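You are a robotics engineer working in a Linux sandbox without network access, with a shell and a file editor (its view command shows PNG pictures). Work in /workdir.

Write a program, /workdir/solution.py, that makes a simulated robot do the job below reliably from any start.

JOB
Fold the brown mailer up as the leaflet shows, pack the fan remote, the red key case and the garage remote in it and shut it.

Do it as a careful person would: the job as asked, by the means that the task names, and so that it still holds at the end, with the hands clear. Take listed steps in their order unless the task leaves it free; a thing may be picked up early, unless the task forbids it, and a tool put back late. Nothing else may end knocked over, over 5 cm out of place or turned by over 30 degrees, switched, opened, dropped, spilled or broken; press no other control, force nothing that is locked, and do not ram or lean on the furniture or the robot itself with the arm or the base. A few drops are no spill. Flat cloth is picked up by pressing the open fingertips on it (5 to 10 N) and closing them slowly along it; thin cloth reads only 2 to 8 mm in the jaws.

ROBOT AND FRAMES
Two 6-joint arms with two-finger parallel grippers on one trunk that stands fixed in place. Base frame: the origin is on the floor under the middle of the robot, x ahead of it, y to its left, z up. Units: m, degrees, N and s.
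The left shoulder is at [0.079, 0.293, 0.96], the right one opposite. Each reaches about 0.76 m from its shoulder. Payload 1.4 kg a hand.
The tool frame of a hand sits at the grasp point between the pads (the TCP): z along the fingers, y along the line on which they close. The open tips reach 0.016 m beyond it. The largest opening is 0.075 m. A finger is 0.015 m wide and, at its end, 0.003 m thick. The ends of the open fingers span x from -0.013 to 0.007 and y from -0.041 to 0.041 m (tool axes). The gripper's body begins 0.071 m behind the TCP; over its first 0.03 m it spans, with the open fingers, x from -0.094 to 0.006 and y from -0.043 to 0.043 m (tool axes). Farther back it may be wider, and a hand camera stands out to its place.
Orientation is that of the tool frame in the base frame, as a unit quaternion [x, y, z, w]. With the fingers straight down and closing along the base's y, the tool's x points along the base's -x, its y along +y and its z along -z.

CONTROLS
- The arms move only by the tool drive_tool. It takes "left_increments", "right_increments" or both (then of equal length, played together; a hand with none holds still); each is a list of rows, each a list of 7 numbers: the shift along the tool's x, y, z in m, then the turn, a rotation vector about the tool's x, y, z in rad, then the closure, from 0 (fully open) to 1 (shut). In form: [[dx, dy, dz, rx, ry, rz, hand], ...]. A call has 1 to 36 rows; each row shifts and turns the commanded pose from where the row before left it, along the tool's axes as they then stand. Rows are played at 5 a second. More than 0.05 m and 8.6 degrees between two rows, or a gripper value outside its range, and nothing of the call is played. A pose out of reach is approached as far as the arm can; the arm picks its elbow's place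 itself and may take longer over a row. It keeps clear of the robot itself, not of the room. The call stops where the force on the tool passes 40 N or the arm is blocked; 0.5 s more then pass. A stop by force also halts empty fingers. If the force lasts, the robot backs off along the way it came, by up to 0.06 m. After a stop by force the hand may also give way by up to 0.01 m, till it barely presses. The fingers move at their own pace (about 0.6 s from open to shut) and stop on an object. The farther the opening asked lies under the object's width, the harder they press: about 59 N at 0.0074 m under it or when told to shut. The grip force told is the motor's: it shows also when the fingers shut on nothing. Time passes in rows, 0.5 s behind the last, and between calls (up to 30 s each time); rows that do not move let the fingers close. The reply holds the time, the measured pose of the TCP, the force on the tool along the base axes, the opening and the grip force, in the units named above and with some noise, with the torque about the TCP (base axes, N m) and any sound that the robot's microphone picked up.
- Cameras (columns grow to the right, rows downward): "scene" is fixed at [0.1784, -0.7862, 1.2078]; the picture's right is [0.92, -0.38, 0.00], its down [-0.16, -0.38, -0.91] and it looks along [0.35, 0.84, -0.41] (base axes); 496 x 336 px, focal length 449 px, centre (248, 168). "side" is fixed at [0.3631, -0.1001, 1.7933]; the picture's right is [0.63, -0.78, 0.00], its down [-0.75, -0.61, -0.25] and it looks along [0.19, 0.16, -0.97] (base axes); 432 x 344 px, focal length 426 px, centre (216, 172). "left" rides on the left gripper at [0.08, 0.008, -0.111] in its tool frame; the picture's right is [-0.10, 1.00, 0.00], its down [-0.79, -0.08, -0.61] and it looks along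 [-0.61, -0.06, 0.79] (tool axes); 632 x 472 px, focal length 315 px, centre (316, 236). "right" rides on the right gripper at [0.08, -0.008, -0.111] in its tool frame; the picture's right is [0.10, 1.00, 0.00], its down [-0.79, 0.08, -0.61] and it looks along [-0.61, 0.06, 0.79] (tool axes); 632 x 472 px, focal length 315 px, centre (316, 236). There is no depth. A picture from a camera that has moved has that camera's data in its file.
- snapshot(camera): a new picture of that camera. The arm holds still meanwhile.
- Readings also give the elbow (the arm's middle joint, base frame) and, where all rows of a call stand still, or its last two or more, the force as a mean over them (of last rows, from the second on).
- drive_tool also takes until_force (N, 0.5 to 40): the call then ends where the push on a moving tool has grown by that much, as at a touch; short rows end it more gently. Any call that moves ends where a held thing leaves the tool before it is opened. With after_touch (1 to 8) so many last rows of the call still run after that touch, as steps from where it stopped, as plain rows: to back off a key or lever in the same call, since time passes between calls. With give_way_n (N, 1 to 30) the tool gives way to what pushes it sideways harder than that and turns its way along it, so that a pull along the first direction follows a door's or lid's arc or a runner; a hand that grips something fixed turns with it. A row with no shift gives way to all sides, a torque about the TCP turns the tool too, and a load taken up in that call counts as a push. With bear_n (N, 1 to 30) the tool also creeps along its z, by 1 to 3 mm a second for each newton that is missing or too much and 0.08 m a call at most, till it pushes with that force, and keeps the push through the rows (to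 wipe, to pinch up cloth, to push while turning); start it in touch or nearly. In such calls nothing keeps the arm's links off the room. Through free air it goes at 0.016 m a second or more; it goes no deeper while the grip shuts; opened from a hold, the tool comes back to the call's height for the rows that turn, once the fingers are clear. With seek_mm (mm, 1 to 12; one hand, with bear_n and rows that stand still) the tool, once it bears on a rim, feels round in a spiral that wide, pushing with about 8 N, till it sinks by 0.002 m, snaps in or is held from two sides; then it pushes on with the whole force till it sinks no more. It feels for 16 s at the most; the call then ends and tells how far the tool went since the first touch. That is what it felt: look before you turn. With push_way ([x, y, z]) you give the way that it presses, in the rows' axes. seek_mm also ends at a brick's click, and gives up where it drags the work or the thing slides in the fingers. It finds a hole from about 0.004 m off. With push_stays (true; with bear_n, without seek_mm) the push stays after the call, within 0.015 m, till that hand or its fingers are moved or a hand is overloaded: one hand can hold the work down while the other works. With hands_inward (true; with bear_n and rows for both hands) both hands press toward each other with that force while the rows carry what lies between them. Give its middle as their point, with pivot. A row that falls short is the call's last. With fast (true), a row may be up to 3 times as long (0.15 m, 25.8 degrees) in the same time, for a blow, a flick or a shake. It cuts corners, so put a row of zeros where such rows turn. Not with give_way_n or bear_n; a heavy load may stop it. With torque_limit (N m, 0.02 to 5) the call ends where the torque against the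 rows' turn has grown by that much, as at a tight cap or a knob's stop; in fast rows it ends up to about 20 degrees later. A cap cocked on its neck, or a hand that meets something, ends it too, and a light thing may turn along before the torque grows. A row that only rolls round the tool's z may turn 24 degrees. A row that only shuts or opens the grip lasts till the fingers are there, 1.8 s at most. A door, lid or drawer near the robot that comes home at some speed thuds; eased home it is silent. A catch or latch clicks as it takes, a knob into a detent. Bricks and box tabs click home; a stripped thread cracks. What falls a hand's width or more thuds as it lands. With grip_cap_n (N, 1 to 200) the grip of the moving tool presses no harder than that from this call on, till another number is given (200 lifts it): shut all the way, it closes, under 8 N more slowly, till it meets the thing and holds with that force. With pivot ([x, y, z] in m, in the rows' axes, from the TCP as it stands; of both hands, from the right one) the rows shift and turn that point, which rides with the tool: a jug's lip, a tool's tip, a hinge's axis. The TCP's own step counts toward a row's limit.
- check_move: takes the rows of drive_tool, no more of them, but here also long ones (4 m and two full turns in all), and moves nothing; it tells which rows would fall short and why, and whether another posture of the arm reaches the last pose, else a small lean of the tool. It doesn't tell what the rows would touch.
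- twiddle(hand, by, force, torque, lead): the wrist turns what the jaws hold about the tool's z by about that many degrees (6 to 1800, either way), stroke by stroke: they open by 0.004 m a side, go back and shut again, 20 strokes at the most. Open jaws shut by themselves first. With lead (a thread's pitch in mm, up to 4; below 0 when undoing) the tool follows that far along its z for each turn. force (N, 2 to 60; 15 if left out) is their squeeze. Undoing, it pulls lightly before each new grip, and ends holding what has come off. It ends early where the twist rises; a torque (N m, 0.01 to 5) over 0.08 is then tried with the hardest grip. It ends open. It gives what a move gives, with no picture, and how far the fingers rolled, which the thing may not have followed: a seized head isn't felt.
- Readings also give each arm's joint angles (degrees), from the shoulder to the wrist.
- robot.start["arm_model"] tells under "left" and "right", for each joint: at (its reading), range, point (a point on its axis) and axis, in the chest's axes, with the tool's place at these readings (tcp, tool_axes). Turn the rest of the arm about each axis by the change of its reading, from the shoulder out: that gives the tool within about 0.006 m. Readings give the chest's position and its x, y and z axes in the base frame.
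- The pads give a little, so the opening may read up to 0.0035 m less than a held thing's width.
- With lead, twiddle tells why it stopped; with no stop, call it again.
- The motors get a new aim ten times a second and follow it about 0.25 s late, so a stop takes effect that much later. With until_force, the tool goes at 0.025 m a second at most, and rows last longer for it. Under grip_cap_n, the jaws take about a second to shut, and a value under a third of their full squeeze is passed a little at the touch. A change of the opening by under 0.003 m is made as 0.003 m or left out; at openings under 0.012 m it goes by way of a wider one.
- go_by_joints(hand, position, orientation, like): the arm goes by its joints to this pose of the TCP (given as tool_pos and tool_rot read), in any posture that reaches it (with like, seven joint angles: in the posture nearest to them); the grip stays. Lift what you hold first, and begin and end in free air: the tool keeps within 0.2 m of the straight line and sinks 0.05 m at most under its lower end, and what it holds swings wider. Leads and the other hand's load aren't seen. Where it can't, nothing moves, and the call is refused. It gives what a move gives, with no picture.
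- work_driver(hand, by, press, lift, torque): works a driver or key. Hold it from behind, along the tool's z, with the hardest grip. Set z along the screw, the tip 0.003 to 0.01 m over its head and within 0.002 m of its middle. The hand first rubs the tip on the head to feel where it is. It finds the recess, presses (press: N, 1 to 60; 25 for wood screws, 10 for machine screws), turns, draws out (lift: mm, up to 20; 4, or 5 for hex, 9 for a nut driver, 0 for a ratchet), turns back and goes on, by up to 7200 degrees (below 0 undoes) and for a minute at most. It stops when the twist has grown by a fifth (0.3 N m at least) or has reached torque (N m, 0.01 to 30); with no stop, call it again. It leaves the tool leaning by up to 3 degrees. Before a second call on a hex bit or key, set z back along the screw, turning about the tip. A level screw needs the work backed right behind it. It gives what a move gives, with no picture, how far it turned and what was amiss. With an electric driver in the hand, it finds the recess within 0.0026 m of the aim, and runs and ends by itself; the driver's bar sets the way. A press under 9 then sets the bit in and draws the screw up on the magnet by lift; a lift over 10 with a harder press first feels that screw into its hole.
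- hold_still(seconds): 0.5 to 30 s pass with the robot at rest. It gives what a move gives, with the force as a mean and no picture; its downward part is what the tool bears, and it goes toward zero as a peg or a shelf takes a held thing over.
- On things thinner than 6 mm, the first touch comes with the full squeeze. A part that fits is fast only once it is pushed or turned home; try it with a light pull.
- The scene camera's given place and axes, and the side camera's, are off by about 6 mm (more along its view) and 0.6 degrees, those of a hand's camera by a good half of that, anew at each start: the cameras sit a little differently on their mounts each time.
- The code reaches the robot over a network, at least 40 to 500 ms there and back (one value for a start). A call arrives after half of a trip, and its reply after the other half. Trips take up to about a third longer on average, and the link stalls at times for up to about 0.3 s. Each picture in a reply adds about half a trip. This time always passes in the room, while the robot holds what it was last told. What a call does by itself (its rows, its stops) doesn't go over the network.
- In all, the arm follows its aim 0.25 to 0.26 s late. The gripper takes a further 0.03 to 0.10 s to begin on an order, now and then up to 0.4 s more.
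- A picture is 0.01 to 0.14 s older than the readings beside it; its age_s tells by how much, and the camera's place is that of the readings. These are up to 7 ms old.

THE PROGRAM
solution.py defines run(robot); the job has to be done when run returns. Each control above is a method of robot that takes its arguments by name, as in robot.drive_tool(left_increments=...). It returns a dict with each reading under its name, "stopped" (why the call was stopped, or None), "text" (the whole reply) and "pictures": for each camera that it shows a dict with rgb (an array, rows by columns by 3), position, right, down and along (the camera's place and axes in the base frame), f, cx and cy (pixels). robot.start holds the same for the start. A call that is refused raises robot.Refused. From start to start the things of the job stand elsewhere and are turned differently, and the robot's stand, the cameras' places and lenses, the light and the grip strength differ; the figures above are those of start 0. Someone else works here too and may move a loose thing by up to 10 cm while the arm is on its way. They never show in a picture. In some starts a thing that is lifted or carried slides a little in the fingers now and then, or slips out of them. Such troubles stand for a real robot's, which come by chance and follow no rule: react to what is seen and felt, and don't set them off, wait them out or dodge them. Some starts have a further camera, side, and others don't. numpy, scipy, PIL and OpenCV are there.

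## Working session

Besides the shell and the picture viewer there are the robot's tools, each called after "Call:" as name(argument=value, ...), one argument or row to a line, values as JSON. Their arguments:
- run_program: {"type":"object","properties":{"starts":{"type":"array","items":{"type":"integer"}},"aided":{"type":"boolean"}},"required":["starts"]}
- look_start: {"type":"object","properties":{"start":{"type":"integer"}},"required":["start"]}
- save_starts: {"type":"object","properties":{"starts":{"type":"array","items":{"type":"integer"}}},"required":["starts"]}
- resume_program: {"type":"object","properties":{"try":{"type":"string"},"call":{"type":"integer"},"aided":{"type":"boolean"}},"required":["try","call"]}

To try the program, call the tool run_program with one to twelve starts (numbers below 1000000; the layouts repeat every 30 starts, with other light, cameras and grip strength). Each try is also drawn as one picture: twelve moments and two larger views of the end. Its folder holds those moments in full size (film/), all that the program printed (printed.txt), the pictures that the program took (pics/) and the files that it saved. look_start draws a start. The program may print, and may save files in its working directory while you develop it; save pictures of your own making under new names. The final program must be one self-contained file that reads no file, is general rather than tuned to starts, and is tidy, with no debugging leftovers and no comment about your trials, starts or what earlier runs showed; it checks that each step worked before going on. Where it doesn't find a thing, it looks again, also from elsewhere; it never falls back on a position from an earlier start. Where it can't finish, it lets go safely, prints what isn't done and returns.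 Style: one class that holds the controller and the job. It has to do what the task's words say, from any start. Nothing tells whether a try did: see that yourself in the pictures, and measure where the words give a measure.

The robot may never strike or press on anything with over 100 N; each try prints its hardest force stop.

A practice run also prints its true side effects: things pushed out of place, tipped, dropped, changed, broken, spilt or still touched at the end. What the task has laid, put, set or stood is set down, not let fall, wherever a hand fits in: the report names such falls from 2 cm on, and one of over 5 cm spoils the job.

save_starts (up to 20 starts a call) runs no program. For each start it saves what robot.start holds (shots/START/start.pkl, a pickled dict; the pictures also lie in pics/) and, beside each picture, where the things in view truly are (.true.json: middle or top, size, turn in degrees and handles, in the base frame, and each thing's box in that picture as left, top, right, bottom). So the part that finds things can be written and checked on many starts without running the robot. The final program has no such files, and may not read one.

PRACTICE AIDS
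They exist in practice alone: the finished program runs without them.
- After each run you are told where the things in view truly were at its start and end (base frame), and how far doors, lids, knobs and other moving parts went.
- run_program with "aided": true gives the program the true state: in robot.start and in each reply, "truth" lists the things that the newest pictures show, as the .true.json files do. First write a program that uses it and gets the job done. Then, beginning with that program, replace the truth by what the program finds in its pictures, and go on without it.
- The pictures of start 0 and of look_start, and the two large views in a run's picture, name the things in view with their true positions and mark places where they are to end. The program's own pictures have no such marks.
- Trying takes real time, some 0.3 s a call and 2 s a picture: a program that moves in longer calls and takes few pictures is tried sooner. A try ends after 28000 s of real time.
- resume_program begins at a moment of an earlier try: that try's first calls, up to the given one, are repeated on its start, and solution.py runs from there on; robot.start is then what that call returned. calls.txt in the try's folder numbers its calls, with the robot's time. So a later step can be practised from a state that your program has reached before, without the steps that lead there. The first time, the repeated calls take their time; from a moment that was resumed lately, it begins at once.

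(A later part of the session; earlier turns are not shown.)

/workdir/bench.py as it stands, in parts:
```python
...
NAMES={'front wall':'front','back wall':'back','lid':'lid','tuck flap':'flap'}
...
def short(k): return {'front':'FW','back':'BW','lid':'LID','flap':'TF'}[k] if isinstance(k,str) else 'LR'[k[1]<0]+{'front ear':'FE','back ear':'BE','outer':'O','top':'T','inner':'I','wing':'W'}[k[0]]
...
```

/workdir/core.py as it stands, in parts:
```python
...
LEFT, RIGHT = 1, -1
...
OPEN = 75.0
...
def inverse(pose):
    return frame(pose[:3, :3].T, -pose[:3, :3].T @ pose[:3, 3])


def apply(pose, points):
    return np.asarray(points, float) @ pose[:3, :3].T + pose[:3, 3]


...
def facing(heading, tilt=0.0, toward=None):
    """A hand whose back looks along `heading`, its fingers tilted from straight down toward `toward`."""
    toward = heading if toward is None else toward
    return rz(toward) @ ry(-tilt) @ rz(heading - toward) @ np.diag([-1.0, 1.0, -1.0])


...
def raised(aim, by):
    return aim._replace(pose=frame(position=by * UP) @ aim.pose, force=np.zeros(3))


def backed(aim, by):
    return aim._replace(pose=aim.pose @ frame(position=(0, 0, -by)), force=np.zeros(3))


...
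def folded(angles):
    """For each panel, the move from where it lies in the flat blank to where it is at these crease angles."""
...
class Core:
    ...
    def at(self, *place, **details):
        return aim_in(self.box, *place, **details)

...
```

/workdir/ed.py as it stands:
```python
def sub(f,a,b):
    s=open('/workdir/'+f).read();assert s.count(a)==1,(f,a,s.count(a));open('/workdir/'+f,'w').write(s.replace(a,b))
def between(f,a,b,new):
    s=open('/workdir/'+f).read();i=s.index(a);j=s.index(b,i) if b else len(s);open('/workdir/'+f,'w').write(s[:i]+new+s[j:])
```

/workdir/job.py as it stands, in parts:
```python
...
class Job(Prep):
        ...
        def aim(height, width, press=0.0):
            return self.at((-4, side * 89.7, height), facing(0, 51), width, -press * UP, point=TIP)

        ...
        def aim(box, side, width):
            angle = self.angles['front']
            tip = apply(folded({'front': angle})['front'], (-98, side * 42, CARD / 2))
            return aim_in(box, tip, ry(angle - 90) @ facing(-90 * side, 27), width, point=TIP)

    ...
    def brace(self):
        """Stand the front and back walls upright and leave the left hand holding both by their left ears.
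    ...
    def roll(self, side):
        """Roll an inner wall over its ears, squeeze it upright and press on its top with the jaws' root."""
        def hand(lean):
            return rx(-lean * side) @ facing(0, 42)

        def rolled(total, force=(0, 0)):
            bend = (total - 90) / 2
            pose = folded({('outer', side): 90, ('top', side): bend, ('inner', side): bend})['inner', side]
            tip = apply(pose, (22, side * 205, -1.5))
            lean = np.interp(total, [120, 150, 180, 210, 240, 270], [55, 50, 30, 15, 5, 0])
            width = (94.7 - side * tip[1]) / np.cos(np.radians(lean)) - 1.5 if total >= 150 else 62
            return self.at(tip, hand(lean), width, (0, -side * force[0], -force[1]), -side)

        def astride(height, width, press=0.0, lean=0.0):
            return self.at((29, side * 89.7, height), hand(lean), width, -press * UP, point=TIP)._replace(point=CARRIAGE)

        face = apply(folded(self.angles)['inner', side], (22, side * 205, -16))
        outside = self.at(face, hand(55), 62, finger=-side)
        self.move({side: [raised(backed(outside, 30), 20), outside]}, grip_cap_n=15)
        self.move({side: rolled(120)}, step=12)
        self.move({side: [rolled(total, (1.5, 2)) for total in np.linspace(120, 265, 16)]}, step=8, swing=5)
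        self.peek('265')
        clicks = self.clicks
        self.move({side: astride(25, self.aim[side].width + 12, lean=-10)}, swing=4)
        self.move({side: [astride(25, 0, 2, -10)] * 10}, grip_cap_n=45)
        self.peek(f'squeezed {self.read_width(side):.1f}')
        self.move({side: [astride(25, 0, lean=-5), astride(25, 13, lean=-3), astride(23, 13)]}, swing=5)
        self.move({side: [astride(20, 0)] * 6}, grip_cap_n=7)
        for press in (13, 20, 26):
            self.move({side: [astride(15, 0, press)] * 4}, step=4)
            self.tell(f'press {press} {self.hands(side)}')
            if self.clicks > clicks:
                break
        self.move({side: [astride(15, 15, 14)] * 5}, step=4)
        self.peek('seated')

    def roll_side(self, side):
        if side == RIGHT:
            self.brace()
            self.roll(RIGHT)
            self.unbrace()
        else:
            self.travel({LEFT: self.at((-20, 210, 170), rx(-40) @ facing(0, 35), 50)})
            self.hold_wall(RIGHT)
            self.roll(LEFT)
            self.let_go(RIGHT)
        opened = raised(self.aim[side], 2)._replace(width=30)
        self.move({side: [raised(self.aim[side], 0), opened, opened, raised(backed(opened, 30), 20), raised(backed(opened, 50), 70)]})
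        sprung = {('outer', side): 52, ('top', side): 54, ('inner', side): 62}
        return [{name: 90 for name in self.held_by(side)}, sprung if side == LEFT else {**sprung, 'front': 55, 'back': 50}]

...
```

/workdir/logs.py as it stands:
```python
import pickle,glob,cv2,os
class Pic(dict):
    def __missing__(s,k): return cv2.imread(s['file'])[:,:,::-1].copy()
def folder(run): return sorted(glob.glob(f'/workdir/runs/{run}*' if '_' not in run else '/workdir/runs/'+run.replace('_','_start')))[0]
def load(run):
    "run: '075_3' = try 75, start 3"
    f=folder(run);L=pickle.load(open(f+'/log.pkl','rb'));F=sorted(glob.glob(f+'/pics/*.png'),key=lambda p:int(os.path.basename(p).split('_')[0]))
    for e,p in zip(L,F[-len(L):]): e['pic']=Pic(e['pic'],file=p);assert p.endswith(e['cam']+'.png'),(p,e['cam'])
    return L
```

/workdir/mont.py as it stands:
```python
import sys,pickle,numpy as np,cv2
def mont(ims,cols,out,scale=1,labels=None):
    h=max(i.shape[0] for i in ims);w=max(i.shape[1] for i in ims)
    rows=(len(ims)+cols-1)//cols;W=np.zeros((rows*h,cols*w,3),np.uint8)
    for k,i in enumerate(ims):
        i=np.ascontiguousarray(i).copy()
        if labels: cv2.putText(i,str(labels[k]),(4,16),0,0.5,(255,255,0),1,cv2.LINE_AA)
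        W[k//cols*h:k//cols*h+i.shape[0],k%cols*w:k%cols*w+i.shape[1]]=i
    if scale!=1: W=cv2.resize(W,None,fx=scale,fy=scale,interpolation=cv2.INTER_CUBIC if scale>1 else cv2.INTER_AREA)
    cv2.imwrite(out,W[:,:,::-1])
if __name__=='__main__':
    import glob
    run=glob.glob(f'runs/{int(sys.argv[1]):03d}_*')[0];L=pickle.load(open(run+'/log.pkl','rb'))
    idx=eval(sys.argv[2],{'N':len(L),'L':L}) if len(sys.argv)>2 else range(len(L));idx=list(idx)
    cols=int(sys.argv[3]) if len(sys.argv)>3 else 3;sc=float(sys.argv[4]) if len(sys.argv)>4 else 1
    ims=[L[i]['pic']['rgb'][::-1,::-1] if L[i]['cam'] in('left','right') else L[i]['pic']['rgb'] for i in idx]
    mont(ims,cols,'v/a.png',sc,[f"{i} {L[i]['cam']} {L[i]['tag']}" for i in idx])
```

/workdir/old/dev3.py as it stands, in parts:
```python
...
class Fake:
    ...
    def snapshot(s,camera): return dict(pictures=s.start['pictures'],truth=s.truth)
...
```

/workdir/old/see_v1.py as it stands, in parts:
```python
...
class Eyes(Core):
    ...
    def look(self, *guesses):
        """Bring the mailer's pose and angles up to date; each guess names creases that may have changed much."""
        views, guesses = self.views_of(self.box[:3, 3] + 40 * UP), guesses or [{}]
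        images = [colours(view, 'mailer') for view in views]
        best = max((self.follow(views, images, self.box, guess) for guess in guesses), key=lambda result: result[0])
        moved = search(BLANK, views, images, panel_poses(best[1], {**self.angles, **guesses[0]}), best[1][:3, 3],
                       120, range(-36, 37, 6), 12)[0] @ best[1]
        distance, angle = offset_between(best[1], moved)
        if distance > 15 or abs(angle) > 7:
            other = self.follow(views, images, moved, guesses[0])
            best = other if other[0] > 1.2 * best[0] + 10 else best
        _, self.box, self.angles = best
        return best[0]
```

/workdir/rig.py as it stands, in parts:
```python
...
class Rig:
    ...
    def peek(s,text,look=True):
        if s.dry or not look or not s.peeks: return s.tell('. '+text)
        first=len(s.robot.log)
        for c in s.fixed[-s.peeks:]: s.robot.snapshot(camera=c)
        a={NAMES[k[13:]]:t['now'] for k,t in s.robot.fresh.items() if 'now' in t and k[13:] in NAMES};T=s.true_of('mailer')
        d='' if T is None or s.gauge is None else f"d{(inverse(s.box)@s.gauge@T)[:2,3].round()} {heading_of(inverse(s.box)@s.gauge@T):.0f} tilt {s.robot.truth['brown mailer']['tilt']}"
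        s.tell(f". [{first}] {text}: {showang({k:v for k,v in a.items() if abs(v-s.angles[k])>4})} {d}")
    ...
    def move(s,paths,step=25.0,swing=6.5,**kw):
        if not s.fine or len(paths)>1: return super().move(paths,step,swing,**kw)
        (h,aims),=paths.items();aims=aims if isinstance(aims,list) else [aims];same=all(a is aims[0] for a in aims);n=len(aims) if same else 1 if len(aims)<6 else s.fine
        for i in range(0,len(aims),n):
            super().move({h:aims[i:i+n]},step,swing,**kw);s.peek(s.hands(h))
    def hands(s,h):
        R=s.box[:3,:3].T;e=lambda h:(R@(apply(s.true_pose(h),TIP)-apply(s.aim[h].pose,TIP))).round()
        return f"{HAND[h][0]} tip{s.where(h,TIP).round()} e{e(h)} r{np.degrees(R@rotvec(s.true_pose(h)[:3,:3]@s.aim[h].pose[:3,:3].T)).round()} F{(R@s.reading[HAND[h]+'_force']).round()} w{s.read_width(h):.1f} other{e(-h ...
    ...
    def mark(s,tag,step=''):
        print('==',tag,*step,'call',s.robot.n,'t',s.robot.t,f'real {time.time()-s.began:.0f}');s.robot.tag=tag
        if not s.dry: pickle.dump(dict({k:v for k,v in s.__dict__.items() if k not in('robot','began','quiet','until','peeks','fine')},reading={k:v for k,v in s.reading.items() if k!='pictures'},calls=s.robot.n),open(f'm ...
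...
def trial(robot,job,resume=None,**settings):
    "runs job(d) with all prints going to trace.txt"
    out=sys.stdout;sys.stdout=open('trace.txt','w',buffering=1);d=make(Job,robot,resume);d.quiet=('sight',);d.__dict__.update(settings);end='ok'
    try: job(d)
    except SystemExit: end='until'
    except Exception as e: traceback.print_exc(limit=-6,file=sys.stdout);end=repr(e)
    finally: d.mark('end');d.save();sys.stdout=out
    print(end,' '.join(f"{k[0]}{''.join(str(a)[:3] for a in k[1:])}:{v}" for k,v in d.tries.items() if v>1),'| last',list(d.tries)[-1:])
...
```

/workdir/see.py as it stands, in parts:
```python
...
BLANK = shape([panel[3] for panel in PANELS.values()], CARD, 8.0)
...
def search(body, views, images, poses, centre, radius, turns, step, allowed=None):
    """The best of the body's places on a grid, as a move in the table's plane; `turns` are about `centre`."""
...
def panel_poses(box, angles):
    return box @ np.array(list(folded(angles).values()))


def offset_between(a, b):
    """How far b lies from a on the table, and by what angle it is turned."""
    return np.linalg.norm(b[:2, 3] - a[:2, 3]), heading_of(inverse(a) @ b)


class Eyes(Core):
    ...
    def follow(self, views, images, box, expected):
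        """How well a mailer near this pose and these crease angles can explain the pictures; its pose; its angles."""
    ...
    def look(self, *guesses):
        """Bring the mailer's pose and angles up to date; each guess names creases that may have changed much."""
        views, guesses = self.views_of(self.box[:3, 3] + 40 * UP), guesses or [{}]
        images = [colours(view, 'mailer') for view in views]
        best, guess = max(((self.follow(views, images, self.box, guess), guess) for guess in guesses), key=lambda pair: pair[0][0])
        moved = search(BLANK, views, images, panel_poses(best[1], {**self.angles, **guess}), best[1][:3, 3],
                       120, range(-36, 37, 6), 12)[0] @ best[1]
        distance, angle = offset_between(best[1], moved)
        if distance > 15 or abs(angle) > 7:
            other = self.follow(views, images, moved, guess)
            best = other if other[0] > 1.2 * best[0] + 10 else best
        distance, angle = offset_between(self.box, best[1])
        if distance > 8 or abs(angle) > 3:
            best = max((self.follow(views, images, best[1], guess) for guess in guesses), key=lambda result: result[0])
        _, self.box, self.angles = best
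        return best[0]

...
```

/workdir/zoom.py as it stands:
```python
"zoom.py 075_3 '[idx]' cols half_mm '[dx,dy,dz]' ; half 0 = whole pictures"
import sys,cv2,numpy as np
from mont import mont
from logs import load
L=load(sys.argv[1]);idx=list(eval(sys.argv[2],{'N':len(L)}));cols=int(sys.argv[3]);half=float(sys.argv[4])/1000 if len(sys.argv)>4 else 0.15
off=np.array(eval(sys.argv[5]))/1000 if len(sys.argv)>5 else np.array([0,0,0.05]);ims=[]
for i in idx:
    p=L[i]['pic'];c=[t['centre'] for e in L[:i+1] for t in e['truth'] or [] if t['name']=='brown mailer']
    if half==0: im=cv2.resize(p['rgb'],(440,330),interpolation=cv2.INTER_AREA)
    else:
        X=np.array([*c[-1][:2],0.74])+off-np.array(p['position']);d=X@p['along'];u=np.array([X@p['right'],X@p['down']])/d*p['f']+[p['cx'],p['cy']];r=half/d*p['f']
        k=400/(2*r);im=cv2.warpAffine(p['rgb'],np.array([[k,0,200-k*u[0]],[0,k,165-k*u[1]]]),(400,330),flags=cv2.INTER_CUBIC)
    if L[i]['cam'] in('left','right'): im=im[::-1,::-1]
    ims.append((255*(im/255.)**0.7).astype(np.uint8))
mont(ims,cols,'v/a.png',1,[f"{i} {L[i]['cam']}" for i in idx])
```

```bash
cd /workdir && cut -c1-220 runs/082_start23/trace.txt
```

```text
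== 17 roll_side -1 call 351 t 0 real 0
  WARN 352 STOOD -3 right
  WARN 357 STOOD -1 right
  363 . [4] grips 2.3 2.7:  d[-1.  1.] 0 tilt 0
  371 [6] t570 q342 [379.   6.] -1 *FW90 *BW88 LFE81 LBE89 RI20 | err [0.3 0.3] 0.1
  376 . [9] 265: RBE90 RO90 RT17 RI138 d[-0. -0.] -0 tilt 0
  380 . [11] squeezed 12.6: RO90 RI123 d[1. 1.] 1 tilt 0
  383 press 13 r tip[ 30 -93 13] e[ 1 -3 -2] r[-0 -0 0] F[ 0 -0 13] w8.6 other[-3 4 -5]
  384 press 20 r tip[ 28 -95 12] e[-1 -5 -3] r[-1 0 0] F[-1 -0 22] w8.6 other[-3 4 -5]
  385 press 26 r tip[ 25 -98  7] e[-4 -9 -8] r[-2 1 0] F[ 0 0 25] w8.6 other[-3 4 -5]
  388 . [13] seated: RO90 RI112 d[1. 1.] 1 tilt 0
  395 [15] t606 q-90 [421. -31.] 1 *FW60(+8) LFE77(+4) LBE82(+8) *RFE86(+5) *RBE82(+12) *RO59(+41) *RT30(+33) *RI68(+4) | err [71.2  8.1] -1.4
== 18 lift_side 1 call 395 t 605.9 real 133
  399 ?[19] t615 q-92 [419. -25.] 10 FW60(+30) LFE77(+4) LBE82(+8) LO0(+5) RO59(+31) RT30(+60) RI68(+22) | err [69.6 13.3] 7.2
lift_side: the mailer was moved
  406 [22] t622 q-176 [394. -27.] 9 FW60(+30) LFE77(+4) LBE82(+6) LO0(+15) LI0(+5) RBE82(+8) RO59(+31) RT30(+60) RI68(+22) | err [44.7 12.1] 6.5
== 19 shift call 406 t 621.6 real 146
  411 ?[26] t626 q-87 [412. -34.] 5 FW62(+28) BW43(+47) LFE77(+5) LO0(+17) LT0(+5) LI0(+6) RBE82(+8) RO58(+32) RT30(+60) RI68(+22) | err [49.5  3.3] -2.4
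shift: the mailer was moved
  418 [30] t633 q-152 [420. -35.] 7 FW60(+30) LFE77 LBE82(+7) LO0(+20) RFE80(+10) RBE82(+8) RO58(+32) RT31(+59) RI68(+22) | err [55.   5.5] -0.8
== 20 raise_side 1 call 418 t 632.9 real 161
  424 ?[34] t639 q-107 [406. -38.] 6 FW60(+30) BW40(+50) LO0(+28) RFE80(+10) RBE95(-5) RO70(+20) RT33(+57) RI69(+21) RW6 | err [46.   2.1] -1.7
raise_side: the mailer was moved
  431 [38] t647 q-138 [418. -34.] 5 FW60(+30) LFE77(+4) LBE82(+8) LO0(+27) RFE80(+10) RBE84(+6) RO57(+33) RT33(+57) RI70(+20) | err [57.2  1.1] -1.5
== 21 raise_side 1 call 431 t 647.3 real 177
  437 ?[42] t654 q-93 [432. -37.] -14 FW60(+30) BW40(+50) LO0(+39) RFE83(+7) RO66(+24) RT34(+56) RI70(+20) RW6 | err [74.9 -2.9] -21.1
raise_side: the mailer was moved
  444 [46] t662 q-137 [417. -28.] 3 FW60(+30) LFE77(+5) LBE82(+7) LO0(+39) LT0(+6) LI0(+6) RFE83(+7) RBE84(+6) RO59(+31) RT34(+56) RI70(+20) | err [58.2  2.2] -2.7
== 22 roll_side 1 call 444 t 662.2 real 192
  449 ?[50] t669 q-79 [409. -34.] 6 FW60(+30) BW39(+51) LFE77(+4) RO66(+24) RT34(+56) RI70(+20) RW6 | err [52.2 -3.9] -0.0
roll_side: the mailer was moved
  456 [53] t677 q-130 [418. -21.] 2 FW60(+30) LFE77(+5) LBE82(+7) LO0(+49) LT0(+7) LI0(+8) RBE84(+6) RO53(+37) RT34(+56) RI70(+20) | err [61.6  3.3] -3.3
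== 23 roll_side 1 call 456 t 677.0 real 208
  461 ?[57] t684 q-84 [410. -23.] 4 FW60(+30) BW40(+50) LFE77(+5) LT0(+8) LI0(+8) RO63(+27) RT35(+55) RI72(+18) RW6 | err [56.1  1.4] -0.3
roll_side: the mailer was moved
  468 [60] t691 q-138 [418. -18.] 2 FW60(+30) LFE77(+5) LBE82(+7) LO0(+50) LT0(+8) LI0(+9) RBE84(+6) RO52(+38) RT34(+56) RI71(+19) | err [64.4  2. ] -1.8
== 24 roll_side 1 call 468 t 690.9 real 223
  473 ?[64] t698 q-83 [406. -24.] 21 FW60(+30) BW39(+51) LFE77(+6) LT0(+7) LI0(+8) RO61(+29) RT35(+55) RI72(+18) RW6 | err [54.6 -4.4] 16.7
roll_side: the mailer was moved
  480 [67] t705 q-148 [468. -45.] 64 FW60(+30) LFE77(+6) LBE82(+7) LO0(+51) LT0(+8) LI0(+8) RO58(+32) RT35(+55) RI72(+18) | err [116.9 -29.2] 61.4
== 25 shift call 480 t 705.1 real 237
  485 ?[71] t709 q-128 [462. -52.] 73 FW60(+30) BW40(+50) LFE77(+6) LBE82(+7) LO0(+56) RBE83(+7) RO47(+43) RT36(+54) RI74(+16) RW6 | err [110.3 -35. ] 69.7
shift: the mailer was moved
  492 [75] t716 q-96 [462. -35.] 89 FW60(+30) LFE77(+6) LBE82(+7) LO0(+49) LT0(+9) LI0(+10) RBE83(+7) RO46(+44) RT36(+54) RI74(+16) | err [112.1 -12.8] 85.6
== 26 shift call 492 t 716.5 real 251
  WARN 493 HANDS 3 ('w2', 'plate')
  497 ?[79] t721 q-51 [445. -48.] 88 FW60(+30) BW38(+52) LFE77(+6) LBE82(+7) LO0(+49) RBE82(+8) RO47(+43) RT36(+54) RI77(+13) RW6 | err [103.  -25.2] 85.0
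shift: the mailer was moved
  WARN 498 HANDS 2 ('w2', 'plate')
  ! 498 left hand out of reach, approached as far as the arm can: row 4 (row 4: the arm would meet the other arm; short by 0.013 m and 0.0 degrees)
  WARN 500 HANDS 8 ('w2', 'w2')
  WARN 501 HANDS -1 ('w2', 'w2')
  505 [83] t729 q-118 [387. -13.] 62 LFE77(+6) LBE82(+8) LO0(+62) LT0(+13) LI0(+13) RBE82(+8) RO48(+42) RT36(+54) RI74(+16) | err [52.4  9.1] 58.9
== 27 shift call 505 t 728.7 real 267
  510 ?[87] t733 q-72 [353. -40.] 26 FW60(+30) BW39(+51) LFE77(+6) LBE82(+8) LO0(+64) LT0(+13) RBE82(+8) RO48(+42) RT36(+54) RI74(+16) | err [ 18.4 -17.4] 22.7
shift: the mailer was moved
  517 [91] t740 q-30 [341. -22.] 23 LFE77(+4) LBE82(+8) LO0(+68) LT0(+14) LI0(+14) RBE82(+8) RO48(+42) RT36(+54) RI74(+16) RW6(-3) | err [6.9 0.2] 19.7
== 28 shift call 517 t 739.7 real 279
  522 ?[95] t744 q-18 [337. -31.] 21 FW60(+30) BW39(+51) LFE77(+3) LI0(+16) RBE82(+8) RO48(+42) RT36(+54) RI74(+16) RW6(-3) | err [ 2. -8.] 18.3
shift: the mailer was moved
  529 [99] t752 q-28 [341. -23.] 22 LFE77 LBE82(+9) LO0(+71) LT0(+14) LI0(+14) RBE82(+8) RO48(+42) RT36(+54) RI74(+16) RW6(-6) | err [ 6.1 -0.6] 19.2
== 29 shift call 529 t 752.4 real 291
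  534 ?[103] t757 q-11 [340. -28.] 22 FW60(+30) BW39(+51) LFE77 LT0(+14) LI0(+14) RBE83(+7) RO49(+41) RT36(+54) RI75(+15) RW6(-6) | err [ 5.4 -5. ] 19.1
  549 [107] t774 q-48 [343. -18.] -17 LFE77 LBE82(+6) LO0(+77) LT0(+14) LI0(+14) RFE97(-7) RBE84(+6) RO58(+32) RT35(+55) RI74(+16) RW6(-6) | err [7.2 7.1] -20.6
Traceback (most recent call last):
  File "/workdir/rig.py", line 117, in trial
    try: job(d)
         ~~~^^^
  File "solution.py", line 3, in <lambda>
    def run(robot): trial(robot,lambda d:d.work(),('076_start23','16'),peeks=2)
                                         ~~~~~~^^
  File "/workdir/job.py", line 492, in work
    raise RuntimeError(f'{step[0]} did not succeed')
RuntimeError: shift did not succeed
== end call 549 t 774.4 real 313
```

```bash
cd /workdir && python3 zoom.py 082_23 "range(9,18)" 3 110 "[0,-60,50]"
```

```text
(no output)
```

View /workdir/v/a.png

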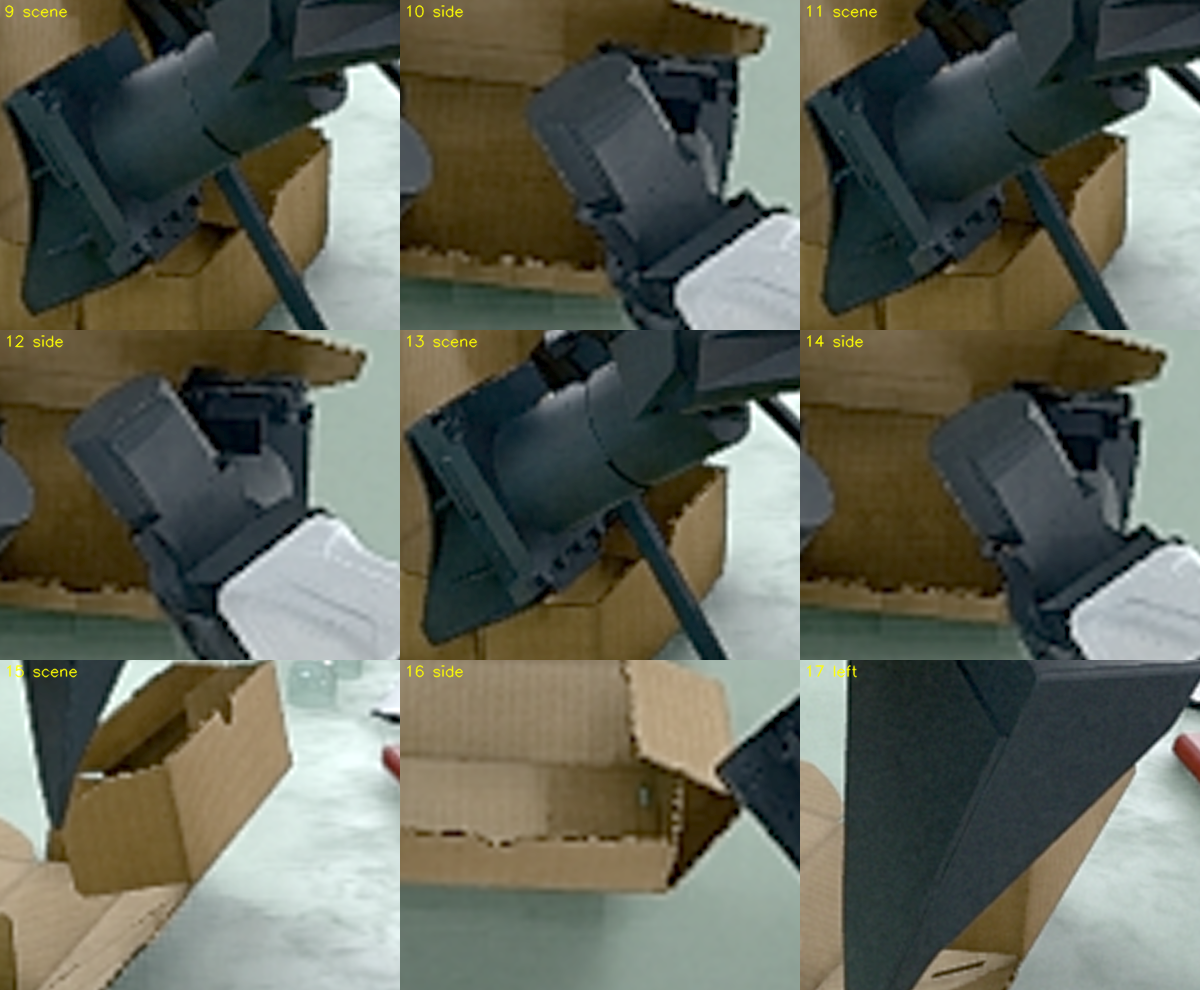

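```bash
cd /workdir; python3 - <<'E'
from ed import *
between('job.py','        def rolled(total','        def astride(','''        def rolled(total, force=0.0):
            top = min(92, 0.55 * (total - 100))
            pose = folded({('outer', side): 90, ('top', side): top, ('inner', side): total - 90 - top})['inner', side]
            tip = apply(pose, (22, side * np.interp(total, [120, 240], [196, 211]), -1.5))
            lean = np.interp(total, [120, 150, 180, 210, 240, 270], [55, 50, 30, 15, 5, 0])
            width = (94.7 - side * tip[1]) / np.cos(np.radians(lean)) - 1.5 if total >= 150 else 62
            return self.at(tip, hand(lean), width, force * pose[:3, :3] @ (0, side, 0.5), -side)

''')
sub('job.py',"(22, side * 205, -16)","(22, side * 198, -16)")
sub('job.py',"[rolled(total, (1.5, 2)) for total in np.linspace(120, 265, 16)]","[rolled(total, total / 60) for total in np.linspace(120, 260, 15)]")
sub('job.py',"self.peek('265')","self.peek(f'260 {self.hands(side)}')")
sub('job.py',"""        self.peek('seated')
""","""        self.peek('seated')
        self.move({side: [astride(22, 15)] + [astride(24, OPEN)] * 4 + [backed(astride(50, OPEN, lean=10), 40), backed(astride(90, OPEN, lean=25), 60)]})
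""")
sub('job.py',"""        opened = raised(self.aim[side], 2)._replace(width=30)
        self.move({side: [raised(self.aim[side], 0), opened, opened, raised(backed(opened, 30), 20), raised(backed(opened, 50), 70)]})
""","")
between('see.py',"        best, guess = max(((self.follow","        distance, angle = offset_between(self.box, best[1])\n        if distance > 8","""        best = max((self.follow(views, images, self.box, guess) for guess in guesses), key=lambda result: result[0])
        for guess in guesses:
            moved = search(BLANK, views, images, panel_poses(self.box, {**self.angles, **guess}), self.box[:3, 3],
                           120, range(-36, 37, 6), 12)[0] @ self.box
            distance, angle = offset_between(best[1], moved)
            if distance > 15 or abs(angle) > 7:
                other = self.follow(views, images, moved, guess)
                best = other if other[0] > best[0] + 0.2 * abs(best[0]) + 10 else best
""")
E
cat > solution.py <<'E'
import sys; sys.path.insert(0,'/workdir')
from rig import *
def job(self):
    self.brace();self.mark('braced');self.fine=3;self.roll(RIGHT)
def run(robot): trial(robot,job,('076_start23','16'),peeks=2)
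E
```

```text
(no output)
```

Call:
resume_program(
  try="076_start23",
  call=351,
  aided=true,
)

```text
start 23: the program ran to its end; ended at 612 s after 88 calls; force stops 0; side effects: parcel left back ear is still touched; parcel left front ear is still touched; picture: runs/083_start23/film.png
truly, at the start (base frame, m): brown mailer middle [0.328, -0.022, 0.741], turned -85.0 degrees; fan remote middle [0.474, 0.376, 0.748], turned -97.0 degrees; brown mailer inside top [0.332, -0.021, 0.743], turned -85.0 degrees; red key case middle [0.285, -0.339, 0.748], turned -145.0 degrees; garage remote middle [0.281, 0.281, 0.748], turned 52.0 degrees; brown mailer front wall middle [0.238, -0.03, 0.741], turned to 0.0 degrees (shut 90.0, open 0.0); brown mailer left inner wall middle [0.311, 0.172, 0.741], turned to 0.0 degrees (shut 90.0, open 0.0); brown mailer right front ear middle [0.249, -0.145, 0.741], turned to -0.0 degrees (shut 90.0, open 0.0); brown mailer left wall top middle [0.314, 0.138, 0.741], turned to 0.0 degrees (shut 90.0, open 0.0); brown mailer right outer wall middle [0.339, -0.146, 0.741], turned to -0.0 degrees (shut 90.0, open 0.0); brown mailer left outer wall middle [0.317, 0.103, 0.741], turned to -0.0 degrees (shut 90.0, open 0.0); brown mailer right wall top middle [0.342, -0.181, 0.741], turned to 0.0 degrees (shut 90.0, open 0.0); brown mailer left back ear middle [0.406, 0.102, 0.741], turned to 0.0 degrees (shut 90.0, open 0.0); brown mailer left front ear middle [0.229, 0.086, 0.741], turned to -0.0 degrees (shut 90.0, open 0.0); brown mailer right inner wall middle [0.345, -0.215, 0.741], turned to 0.0 degrees (shut 90.0, open 0.0); brown mailer back wall middle [0.418, -0.014, 0.741], turned to -0.0 degrees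 (shut 90.0, open 0.0)
truly, at the end (base frame, m): brown mailer middle [0.384, 0.008, 0.741], turned -89.0 degrees; fan remote middle [0.474, 0.376, 0.748], turned -97.0 degrees; brown mailer inside top [0.388, 0.008, 0.743], turned -89.0 degrees; red key case middle [0.285, -0.339, 0.748], turned -145.0 degrees; garage remote middle [0.281, 0.281, 0.748], turned 52.0 degrees; brown mailer left back ear middle [0.416, 0.099, 0.772], turned to 88.0 degrees (shut 90.0, open 0.0); brown mailer left front ear middle [0.349, 0.102, 0.772], turned to 80.4 degrees (shut 90.0, open 0.0); brown mailer left outer wall middle [0.382, 0.133, 0.742], turned to 0.8 degrees (shut 90.0, open 0.0); brown mailer left wall top middle [0.382, 0.168, 0.742], turned to 0.2 degrees (shut 90.0, open 0.0); brown mailer right inner wall middle [0.385, -0.087, 0.808], turned to 74.8 degrees (shut 90.0, open 0.0); brown mailer right wall top middle [0.385, -0.118, 0.799], turned to 36.3 degrees (shut 90.0, open 0.0); brown mailer left lid wing middle [0.444, 0.114, 0.863], turned to 0.2 degrees (shut 90.0, open 0.0); brown mailer right lid wing middle [0.444, -0.097, 0.863], turned to 5.7 degrees (shut 90.0, open 0.0); brown mailer back wall middle [0.443, 0.009, 0.773], turned to 88.7 degrees (shut 90.0, open 0.0); brown mailer left inner wall middle [0.381, 0.202, 0.743], turned to 0.1 degrees (shut 90.0, open 0.0); brown mailer right front ear middle [0.352, -0.083, 0.772], turned to 88.9 degrees (shut 90.0, open 0.0)
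truly, parts that move: brown mailer front wall turns from 90 (shut) to 0 (open) degrees: 0 at the start, 0 to 89.9 on the way, 89.9 at the end; brown mailer left inner wall turns from 90 (shut) to 0 (open) degrees: 0 at the start, 0 to 0.1 on the way, 0.1 at the end; brown mailer right front ear turns from 90 (shut) to 0 (open) degrees: -0 at the start, -0 to 91.8 on the way, 88.9 at the end; brown mailer left wall top turns from 90 (shut) to 0 (open) degrees: 0 at the start, 0 to 0.2 on the way, 0.2 at the end; brown mailer right outer wall turns from 90 (shut) to 0 (open) degrees: -0 at the start, -0 to 90.5 on the way, 58.6 at the end; brown mailer left outer wall turns from 90 (shut) to 0 (open) degrees: -0 at the start, -0 to 1.1 on the way, 0.8 at the end; brown mailer right wall top turns from 90 (shut) to 0 (open) degrees: 0 at the start, -0.1 to 36.3 on the way, 36.3 at the end; brown mailer left back ear turns from 90 (shut) to 0 (open) degrees: 0 at the start, 0 to 88.9 on the way, 88 at the end
ok drag:2 lift_back:3 raise_back:3 lift_front:2 | last [('roll_side', -1)]
```

```bash
cd /workdir && cut -c1-220 runs/083_start23/trace.txt | sed 's/other\[[^]]*\]//; s/ tilt 0//'
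```

```text
  WARN 352 STOOD -3 right
  WARN 357 STOOD -1 right
  362 . [4] grips 2.3 2.7:  d[-2.  1.] 0
  370 [6] t569 q343 [378.   5.] -1 *FW89 *BW89 LFE82 LBE89 RI20 | err [ 0.  -0.3] -0.1
== braced call 370 t 568.8 real 51
  373 . [9] r tip[  3 -198  93] e[-3 -0 -5] r[0 1 0] F[ 1 -1 2] w62.2 :  d[-0.  0.] 0
  376 . [11] r tip[ 26 -180  62] e[-1 -1 -2] r[-0 0 -0] F[-2 -1 3] w62.2 :  d[-0.  0.] 0
  379 . [13] r tip[ 27 -102  74] e[ 1 -3 -3] r[-0 0 -0] F[-1 -2 -3] w62.2 : RBE90 RO90 RI26 d[-0.  0.] 0
  382 . [15] r tip[ 30 -83 81] e[4 5 8] r[ 1 -2 1] F[-0 -4 -3] w62.2 : RBE90 RO90 RI36 d[-0.  0.] 0
  385 . [17] r tip[ 34 -75 75] e[8 1 9] r[ 1 -2 -0] F[-2 -6 0] w53.3 : RBE90 RO90 RI55 d[1. 0.] 1
  388 . [19] r tip[ 35 -72 58] e[8 0 7] r[ 0 -2 -0] F[-1 -4 4] w50.6 : RBE90 RO90 RI88 d[1. 0.] 1
  391 . [21] r tip[ 21 -77 25] e[-5 -1 -8] r[-1 1 1] F[-1 -2 3] w39.3 : RO89 RI134 d[1. 0.] 1
  394 . [23] r tip[ 20 -86 13] e[-6 0 -8] r[-0 2 1] F[0 1 5] w25.2 : RO90 RI133 d[1. 0.] 1
  396 . [25] 260 r tip[ 20 -86 13] e[-6 0 -8] r[-0 2 1] F[0 1 5] w25.2 : RO90 RI132 d[1. 0.] 1
  399 . [27] r tip[ 22 -86 17] e[-7 4 -8] r[1 2 1] F[-1 -2 0] w30.4 : RO90 RI132 d[1. 0.] 1
  402 . [29] r tip[ 24 -91 18] e[-5 -2 -7] r[ 1 1 -1] F[-2 -6 6] w13.9 : RO90 RI122 d[3. 1.] 2
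  404 . [31] squeezed 13.9: RO90 RI122 d[3. 1.] 2
  407 . [33] r tip[ 26 -90 19] e[-3 -0 -6] r[ 1 1 -0] F[ 2 0 -2] w9.0 : LO1 RO90 RI122 d[3. 1.] 2 tilt 1
  410 . [35] r tip[ 27 -89 21] e[-2 1 -4] r[1 1 0] F[ 1 2 -3] w13.0 : LO1 RO90 RI124 d[3. 1.] 2
  413 . [37] r tip[ 27 -89 20] e[-2 0 -3] r[1 1 0] F[-0 1 0] w12.6 : LO1 RO90 RI123 d[3. 1.] 2
  416 . [39] r tip[ 27 -90 20] e[-2 -1 0] r[0 1 0] F[-2 0 3] w10.3 : LO1 RO90 RI122 d[3. 1.] 2
  419 . [41] r tip[ 26 -93 13] e[-3 -3 -2] r[-1 1 1] F[-1 -1 16] w8.6 : LO1 RO90 RI119 d[3. 1.] 2
  419 press 13 r tip[ 26 -93 13] e[-3 -3 -2] r[-1 1 1] F[-1 -1 16] w8.6 
  422 . [43] r tip[ 25 -94 12] e[-4 -4 -3] r[-1 1 1] F[-1 -1 23] w8.6 : LO1 RO90 RI119 d[3. 1.] 2
  422 press 20 r tip[ 25 -94 12] e[-4 -4 -3] r[-1 1 1] F[-1 -1 23] w8.6 
  425 . [45] r tip[ 21 -99  7] e[-8 -9 -8] r[-2 2 1] F[-1 -1 26] w8.6 : LO1 RO90 RI118 d[3. 1.] 2
  425 press 26 r tip[ 21 -99  7] e[-8 -9 -8] r[-2 2 1] F[-1 -1 26] w8.6 
  428 . [47] r tip[ 26 -90 12] e[-3 -1 -3] r[0 1 0] F[-1 2 15] w14.7 : LO1 RO90 RI109 d[3. 1.] 2
  430 . [49] seated: LO1 RO90 RI109 d[3. 1.] 2
  433 . [51] r tip[ 29 -88 22] e[-0 2 -2] r[1 0 0] F[-2 -2 -1] w74.5 : LO1 RO86 RI97 d[3. 1.] 2
  436 . [53] r tip[ 4 -95 77] e[ 1 0 -2] r[0 0 0] F[ 2 3 -1] w74.5 : LO1 RI75 d[3. 1.] 2
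  439 . [55] r tip[ -10 -109 131] e[ 1 -0 1] r[ 0 -0 -0] F[3 2 1] w74.5 : LO1 RI75 d[3. 1.] 2
== end call 439 t 611.3 real 154
```

```bash
cd /workdir && python3 - <<'E'
from ed import *
sub('rig.py',"for c in s.fixed[-s.peeks:]: s.robot.snapshot(camera=c)","for c in (s.fixed[-s.peeks:] if isinstance(s.peeks,int) else s.peeks): s.robot.snapshot(camera=c)")
E
cat > solution.py <<'E'
import sys; sys.path.insert(0,'/workdir')
from rig import *
def job(self):
    self.brace();side=RIGHT
    self.peeks=('side','right','left')
    def pk(t):
        self.peek(t+self.hands(side));print('     ',{short(NAMES[k[13:]]):v['now'] for k,v in self.robot.fresh.items() if k[13:] in NAMES and short(NAMES[k[13:]]) in('BW','FW','RW','LID','RT','RI','RBE','RFE')})
    if 1:
        def hand(lean):
            return rx(-lean * side) @ facing(0, 42)
        def rolled(total, force=0.0):
            top = min(92, 0.55 * (total - 100))
            pose = folded({('outer', side): 90, ('top', side): top, ('inner', side): total - 90 - top})['inner', side]
            tip = apply(pose, (22, side * np.interp(total, [120, 240], [196, 211]), -1.5))
            lean = np.interp(total, [120, 150, 180, 210, 240, 270], [55, 50, 30, 15, 5, 0])
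            width = (94.7 - side * tip[1]) / np.cos(np.radians(lean)) - 1.5 if total >= 150 else 62
            return self.at(tip, hand(lean), width, force * pose[:3, :3] @ (0, side, 0.5), -side)
        def ear(angle, bend, width=0.0, press=0.0):
            name = 'back ear', LEFT
            move = folded({'back': angle, name: bend})[name] @ inverse(folded({'back': 88, name: 90})[name])
            aim = self.at(apply(move, (33, 90, 34)), move[:3, :3] @ facing(0, 55), width, -press * UP, point=TIP)
            return aim._replace(point=np.array([5.0, 0.0, -28.0]))
        face = apply(folded(self.angles)['inner', side], (22, side * 198, -16))
        outside = self.at(face, hand(55), 62, finger=-side)
        self.move({side: [raised(backed(outside, 30), 20), outside]}, grip_cap_n=15)
        self.move({side: rolled(120)}, step=12);pk('120')
        for t in (140,160,175):
            self.move({side: [rolled(total,0.5) for total in (t-10,t)]}, step=8, swing=5);pk(str(t))
        self.move({LEFT:ear(85,90,0,10)});pk('85')
        self.move({LEFT:ear(81,90,0,5)});pk('81')
def run(robot): trial(robot,job,('076_start23','16'),peeks=0)
E
```

```text
(no output)
```

Call:
resume_program(
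  try="076_start23",
  call=351,
  aided=true,
)

```text
start 23: the program ran to its end; ended at 583 s after 42 calls; force stops 0; side effects: parcel left back ear is still touched; parcel right side is still touched; parcel right inner is still touched; picture: runs/084_start23/film.png
truly, at the start (base frame, m): brown mailer middle [0.328, -0.022, 0.741], turned -85.0 degrees; fan remote middle [0.474, 0.376, 0.748], turned -97.0 degrees; brown mailer inside top [0.332, -0.021, 0.743], turned -85.0 degrees; red key case middle [0.285, -0.339, 0.748], turned -145.0 degrees; garage remote middle [0.281, 0.281, 0.748], turned 52.0 degrees; brown mailer front wall middle [0.238, -0.03, 0.741], turned to 0.0 degrees (shut 90.0, open 0.0); brown mailer left inner wall middle [0.311, 0.172, 0.741], turned to 0.0 degrees (shut 90.0, open 0.0); brown mailer right front ear middle [0.249, -0.145, 0.741], turned to -0.0 degrees (shut 90.0, open 0.0); brown mailer left wall top middle [0.314, 0.138, 0.741], turned to 0.0 degrees (shut 90.0, open 0.0); brown mailer right outer wall middle [0.339, -0.146, 0.741], turned to -0.0 degrees (shut 90.0, open 0.0); brown mailer left outer wall middle [0.317, 0.103, 0.741], turned to -0.0 degrees (shut 90.0, open 0.0); brown mailer right wall top middle [0.342, -0.181, 0.741], turned to 0.0 degrees (shut 90.0, open 0.0); brown mailer left back ear middle [0.406, 0.102, 0.741], turned to 0.0 degrees (shut 90.0, open 0.0); brown mailer left front ear middle [0.229, 0.086, 0.741], turned to -0.0 degrees (shut 90.0, open 0.0); brown mailer right inner wall middle [0.345, -0.215, 0.741], turned to 0.0 degrees (shut 90.0, open 0.0); brown mailer back wall middle [0.418, -0.014, 0.741], turned to -0.0 degrees (shut 90.0, open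 0.0)
truly, at the end (base frame, m): brown mailer middle [0.381, 0.007, 0.741], turned -91.0 degrees; fan remote middle [0.474, 0.376, 0.748], turned -97.0 degrees; brown mailer inside top [0.385, 0.007, 0.743], turned -91.0 degrees; red key case middle [0.285, -0.339, 0.748], turned -145.0 degrees; garage remote middle [0.281, 0.281, 0.748], turned 52.0 degrees; brown mailer left back ear middle [0.42, 0.097, 0.775], turned to 89.2 degrees (shut 90.0, open 0.0); brown mailer right wall top middle [0.38, -0.084, 0.808], turned to 13.2 degrees (shut 90.0, open 0.0); brown mailer right inner wall middle [0.38, -0.054, 0.819], turned to 61.6 degrees (shut 90.0, open 0.0); brown mailer right back ear middle [0.418, -0.081, 0.775], turned to 94.7 degrees (shut 90.0, open 0.0); brown mailer right outer wall middle [0.38, -0.086, 0.773], turned to 91.0 degrees (shut 90.0, open 0.0); brown mailer left outer wall middle [0.383, 0.132, 0.742], turned to 0.0 degrees (shut 90.0, open 0.0); brown mailer right lid wing middle [0.455, -0.099, 0.862], turned to 5.8 degrees (shut 90.0, open 0.0); brown mailer left front ear middle [0.332, 0.101, 0.78], turned to 81.7 degrees (shut 90.0, open 0.0); brown mailer right front ear middle [0.33, -0.081, 0.781], turned to 92.5 degrees (shut 90.0, open 0.0); brown mailer left wall top middle [0.383, 0.167, 0.742], turned to 0.2 degrees (shut 90.0, open 0.0); brown mailer left lid wing middle [0.459, 0.111, 0.861], turned to 0.2 degrees (shut 90.0, open 0.0)
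truly, parts that move: brown mailer front wall turns from 90 (shut) to 0 (open) degrees: 0 at the start, 0 to 89.6 on the way, 89.6 at the end; brown mailer left inner wall turns from 90 (shut) to 0 (open) degrees: 0 at the start, 0 to 0.1 on the way, 0.1 at the end; brown mailer right front ear turns from 90 (shut) to 0 (open) degrees: -0 at the start, -0 to 92.5 on the way, 92.5 at the end; brown mailer left wall top turns from 90 (shut) to 0 (open) degrees: 0 at the start, 0 to 0.2 on the way, 0.2 at the end; brown mailer right outer wall turns from 90 (shut) to 0 (open) degrees: -0 at the start, -0 to 91 on the way, 91 at the end; brown mailer left outer wall turns from 90 (shut) to 0 (open) degrees: -0 at the start, -0 to 0.1 on the way, 0 at the end; brown mailer right wall top turns from 90 (shut) to 0 (open) degrees: 0 at the start, -0.1 to 14.6 on the way, 13.2 at the end; brown mailer left back ear turns from 90 (shut) to 0 (open) degrees: 0 at the start, 0 to 89.2 on the way, 89.2 at the end
ok drag:2 lift_back:3 raise_back:3 lift_front:2 | last [('roll_side', -1)]
```

```bash
cd /workdir && cut -c1-220 runs/084_start23/trace.txt | sed 's/other\[[^]]*\]//; s/ tilt 0//'
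```

```text
  WARN 352 STOOD -3 right
  WARN 357 STOOD -1 right
  360 . grips 2.3 2.7
  368 [4] t569 q340 [378.   5.] -1 *FW90 *BW89 LFE82 LBE89 RI20 | err [ 0.9 -0.2] -0.0
  373 . [7] 120r tip[ 28 -103  75] e[ 2 -3 -2] r[-0 0 -0] F[-0 -1 -2] w62.2 : RBE90 RO90 RI25 d[-1.  0.] 0
      {'RI': 24.8, 'RBE': 90.0, 'RW': 5.8, 'RFE': 91.8, 'BW': 88.9, 'RT': 4.8}
  377 . [10] 140r tip[ 29 -92 73] e[ 3 -4 0] r[-0 -0 -0] F[-2 -3 -2] w62.2 : RBE90 RO90 RT12 RI37 d[-1.  0.] 0
      {'RT': 12.4, 'RI': 36.7, 'RBE': 90.1, 'RW': 5.8, 'RFE': 91.8}
  381 . [13] 160r tip[ 34 -79 76] e[ 8 -1 7] r[ 0 -2 -1] F[-1 -3 -1] w53.1 : RBE90 RO90 RT14 RI48 d[-1.  0.] 0
      {'RT': 14.5, 'RI': 48.0, 'RBE': 90.1, 'RW': 5.8, 'RFE': 91.8}
  385 . [16] 175r tip[ 36 -75 72] e[10 -1 8] r[ 0 -2 -1] F[ 0 -1 0] w53.1 : RBE90 RO90 RT15 RI61 d[-1.  0.] 0
      {'RT': 14.6, 'RI': 60.9, 'RBE': 90.1, 'RW': 5.8, 'RFE': 91.8}
  389 . [19] 85r tip[ 36 -75 72] e[10 -1 8] r[ 0 -2 -1] F[-0 -2 -0] w52.9 : RBE92 RO90 RT14 RI61 d[-1.  0.] 0
      {'RT': 14.0, 'RI': 61.4, 'RBE': 92.4, 'RW': 5.8, 'RFE': 91.8}
  393 . [22] 81r tip[ 36 -75 72] e[10 -0 8] r[ 0 -2 -1] F[ 1 -2 0] w52.9 : RBE95 RO91 RT13 RI62 d[-1.  0.] 0
      {'RT': 13.2, 'RI': 61.6, 'RBE': 94.7, 'RW': 5.8, 'RFE': 92.5}
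== end call 393 t 582.2 real 86
```

```bash
cd /workdir; python3 - <<'E'
from ed import *
between('job.py','        def rolled(total','        def astride(','''        def rolled(total, moment=0.0):
            top, lever = np.clip(total - 122, 0, 92), np.interp(total, [200, 245], [13, 44])
            pose = folded({('outer', side): 90, ('top', side): top, ('inner', side): total - 90 - top})['inner', side]
            tip = apply(pose, (22, side * (163.2 + lever), -1.5))
            lean = np.interp(total, [120, 150, 180, 210, 240, 270], [55, 50, 35, 20, 5, 0])
            width = (94.7 - side * tip[1]) / np.cos(np.radians(lean)) + np.interp(total, [120, 180, 215], [45, 12, -1.5])
            return self.at(tip, hand(lean), width, moment / (lever + 6) * pose[:3, 2], -side)

''')
sub('job.py',"(22, side * 198, -16)","(22, side * 178, -16)")
sub('job.py',"self.at(face, hand(55), 62,","self.at(face, hand(55), 40,")
sub('job.py',"[rolled(total, total / 60) for total in np.linspace(120, 260, 15)]","[rolled(total, 120) for total in np.linspace(120, 260, 21)]")
sub('job.py',"self.move({side: rolled(120)}, step=12)","self.move({side: rolled(120, 30)}, step=12)")
E
cat > solution.py <<'E'
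import sys; sys.path.insert(0,'/workdir')
from rig import *
def job(self):
    self.brace();self.mark('braced');self.fine=3;self.peeks=('side','right');self.roll(RIGHT)
def run(robot): trial(robot,job,('076_start23','16'),peeks=0)
E
```

```text
(no output)
```

Call:
resume_program(
  try="076_start23",
  call=351,
  aided=true,
)

```text
start 23: the program ran to its end; ended at 604 s after 77 calls; force stops 1, the hardest at 48 N; side effects: parcel left back ear is still touched; parcel left front ear is still touched; parcel right inner is still touched; picture: runs/085_start23/film.png
truly, at the start (base frame, m): brown mailer middle [0.328, -0.022, 0.741], turned -85.0 degrees; fan remote middle [0.474, 0.376, 0.748], turned -97.0 degrees; brown mailer inside top [0.332, -0.021, 0.743], turned -85.0 degrees; red key case middle [0.285, -0.339, 0.748], turned -145.0 degrees; garage remote middle [0.281, 0.281, 0.748], turned 52.0 degrees; brown mailer front wall middle [0.238, -0.03, 0.741], turned to 0.0 degrees (shut 90.0, open 0.0); brown mailer left inner wall middle [0.311, 0.172, 0.741], turned to 0.0 degrees (shut 90.0, open 0.0); brown mailer right front ear middle [0.249, -0.145, 0.741], turned to -0.0 degrees (shut 90.0, open 0.0); brown mailer left wall top middle [0.314, 0.138, 0.741], turned to 0.0 degrees (shut 90.0, open 0.0); brown mailer right outer wall middle [0.339, -0.146, 0.741], turned to -0.0 degrees (shut 90.0, open 0.0); brown mailer left outer wall middle [0.317, 0.103, 0.741], turned to -0.0 degrees (shut 90.0, open 0.0); brown mailer right wall top middle [0.342, -0.181, 0.741], turned to 0.0 degrees (shut 90.0, open 0.0); brown mailer left back ear middle [0.406, 0.102, 0.741], turned to 0.0 degrees (shut 90.0, open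 0.0); brown mailer left front ear middle [0.229, 0.086, 0.741], turned to -0.0 degrees (shut 90.0, open 0.0); brown mailer right inner wall middle [0.345, -0.215, 0.741], turned to 0.0 degrees (shut 90.0, open 0.0); brown mailer back wall middle [0.418, -0.014, 0.741], turned to -0.0 degrees (shut 90.0, open 0.0)
truly, at the end (base frame, m): brown mailer middle [0.395, 0.017, 0.744], turned -86.0 degrees; fan remote middle [0.474, 0.376, 0.748], turned -97.0 degrees; brown mailer inside top [0.399, 0.017, 0.746], turned -86.0 degrees; red key case middle [0.285, -0.339, 0.748], turned -145.0 degrees; garage remote middle [0.281, 0.281, 0.748], turned 52.0 degrees; brown mailer left back ear middle [0.422, 0.109, 0.778], turned to 88.3 degrees (shut 90.0, open 0.0); brown mailer right outer wall middle [0.399, -0.076, 0.776], turned to 90.5 degrees (shut 90.0, open 0.0); brown mailer right front ear middle [0.364, -0.074, 0.775], turned to 92.3 degrees (shut 90.0, open 0.0); brown mailer right wall top middle [0.398, -0.074, 0.81], turned to 41.8 degrees (shut 90.0, open 0.0); brown mailer left outer wall middle [0.387, 0.142, 0.745], turned to 0.4 degrees (shut 90.0, open 0.0); brown mailer left front ear middle [0.352, 0.109, 0.775], turned to 80.4 degrees (shut 90.0, open 0.0); brown mailer left wall top middle [0.385, 0.176, 0.745], turned to 0.2 degrees (shut 90.0, open 0.0); brown mailer right inner wall middle [0.395, -0.042, 0.823], turned to 27.5 degrees (shut 90.0, open 0.0); brown mailer left lid wing middle [0.449, 0.126, 0.868], turned to 0.2 degrees (shut 90.0, open 0.0); brown mailer back wall middle [0.454, 0.021, 0.779], turned to 86.4 degrees (shut 90.0, open 0.0); brown mailer left inner wall middle [0.383, 0.211, 0.745], turned to 0.1 degrees (shut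 90.0, open 0.0)
truly, parts that move: brown mailer front wall turns from 90 (shut) to 0 (open) degrees: 0 at the start, 0 to 90.2 on the way, 90.2 at the end; brown mailer left inner wall turns from 90 (shut) to 0 (open) degrees: 0 at the start, 0 to 0.1 on the way, 0.1 at the end; brown mailer right front ear turns from 90 (shut) to 0 (open) degrees: -0 at the start, -0 to 94.9 on the way, 92.3 at the end; brown mailer left wall top turns from 90 (shut) to 0 (open) degrees: 0 at the start, 0 to 0.2 on the way, 0.2 at the end; brown mailer right outer wall turns from 90 (shut) to 0 (open) degrees: -0 at the start, -0 to 90.6 on the way, 90.5 at the end; brown mailer left outer wall turns from 90 (shut) to 0 (open) degrees: -0 at the start, -0 to 0.4 on the way, 0.4 at the end; brown mailer right wall top turns from 90 (shut) to 0 (open) degrees: 0 at the start, -0.1 to 51 on the way, 41.8 at the end; brown mailer left back ear turns from 90 (shut) to 0 (open) degrees: 0 at the start, 0 to 88.5 on the way, 88.3 at the end
RuntimeError('stopped in row 3 (right hand): the force on the tool passed its limit at 48 N (the readings are from after the stop); the commanded pose is now the measured one') drag:2 lift_back:3 raise_back:3 lift_front:2 | last [('roll_side', -1)]
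```

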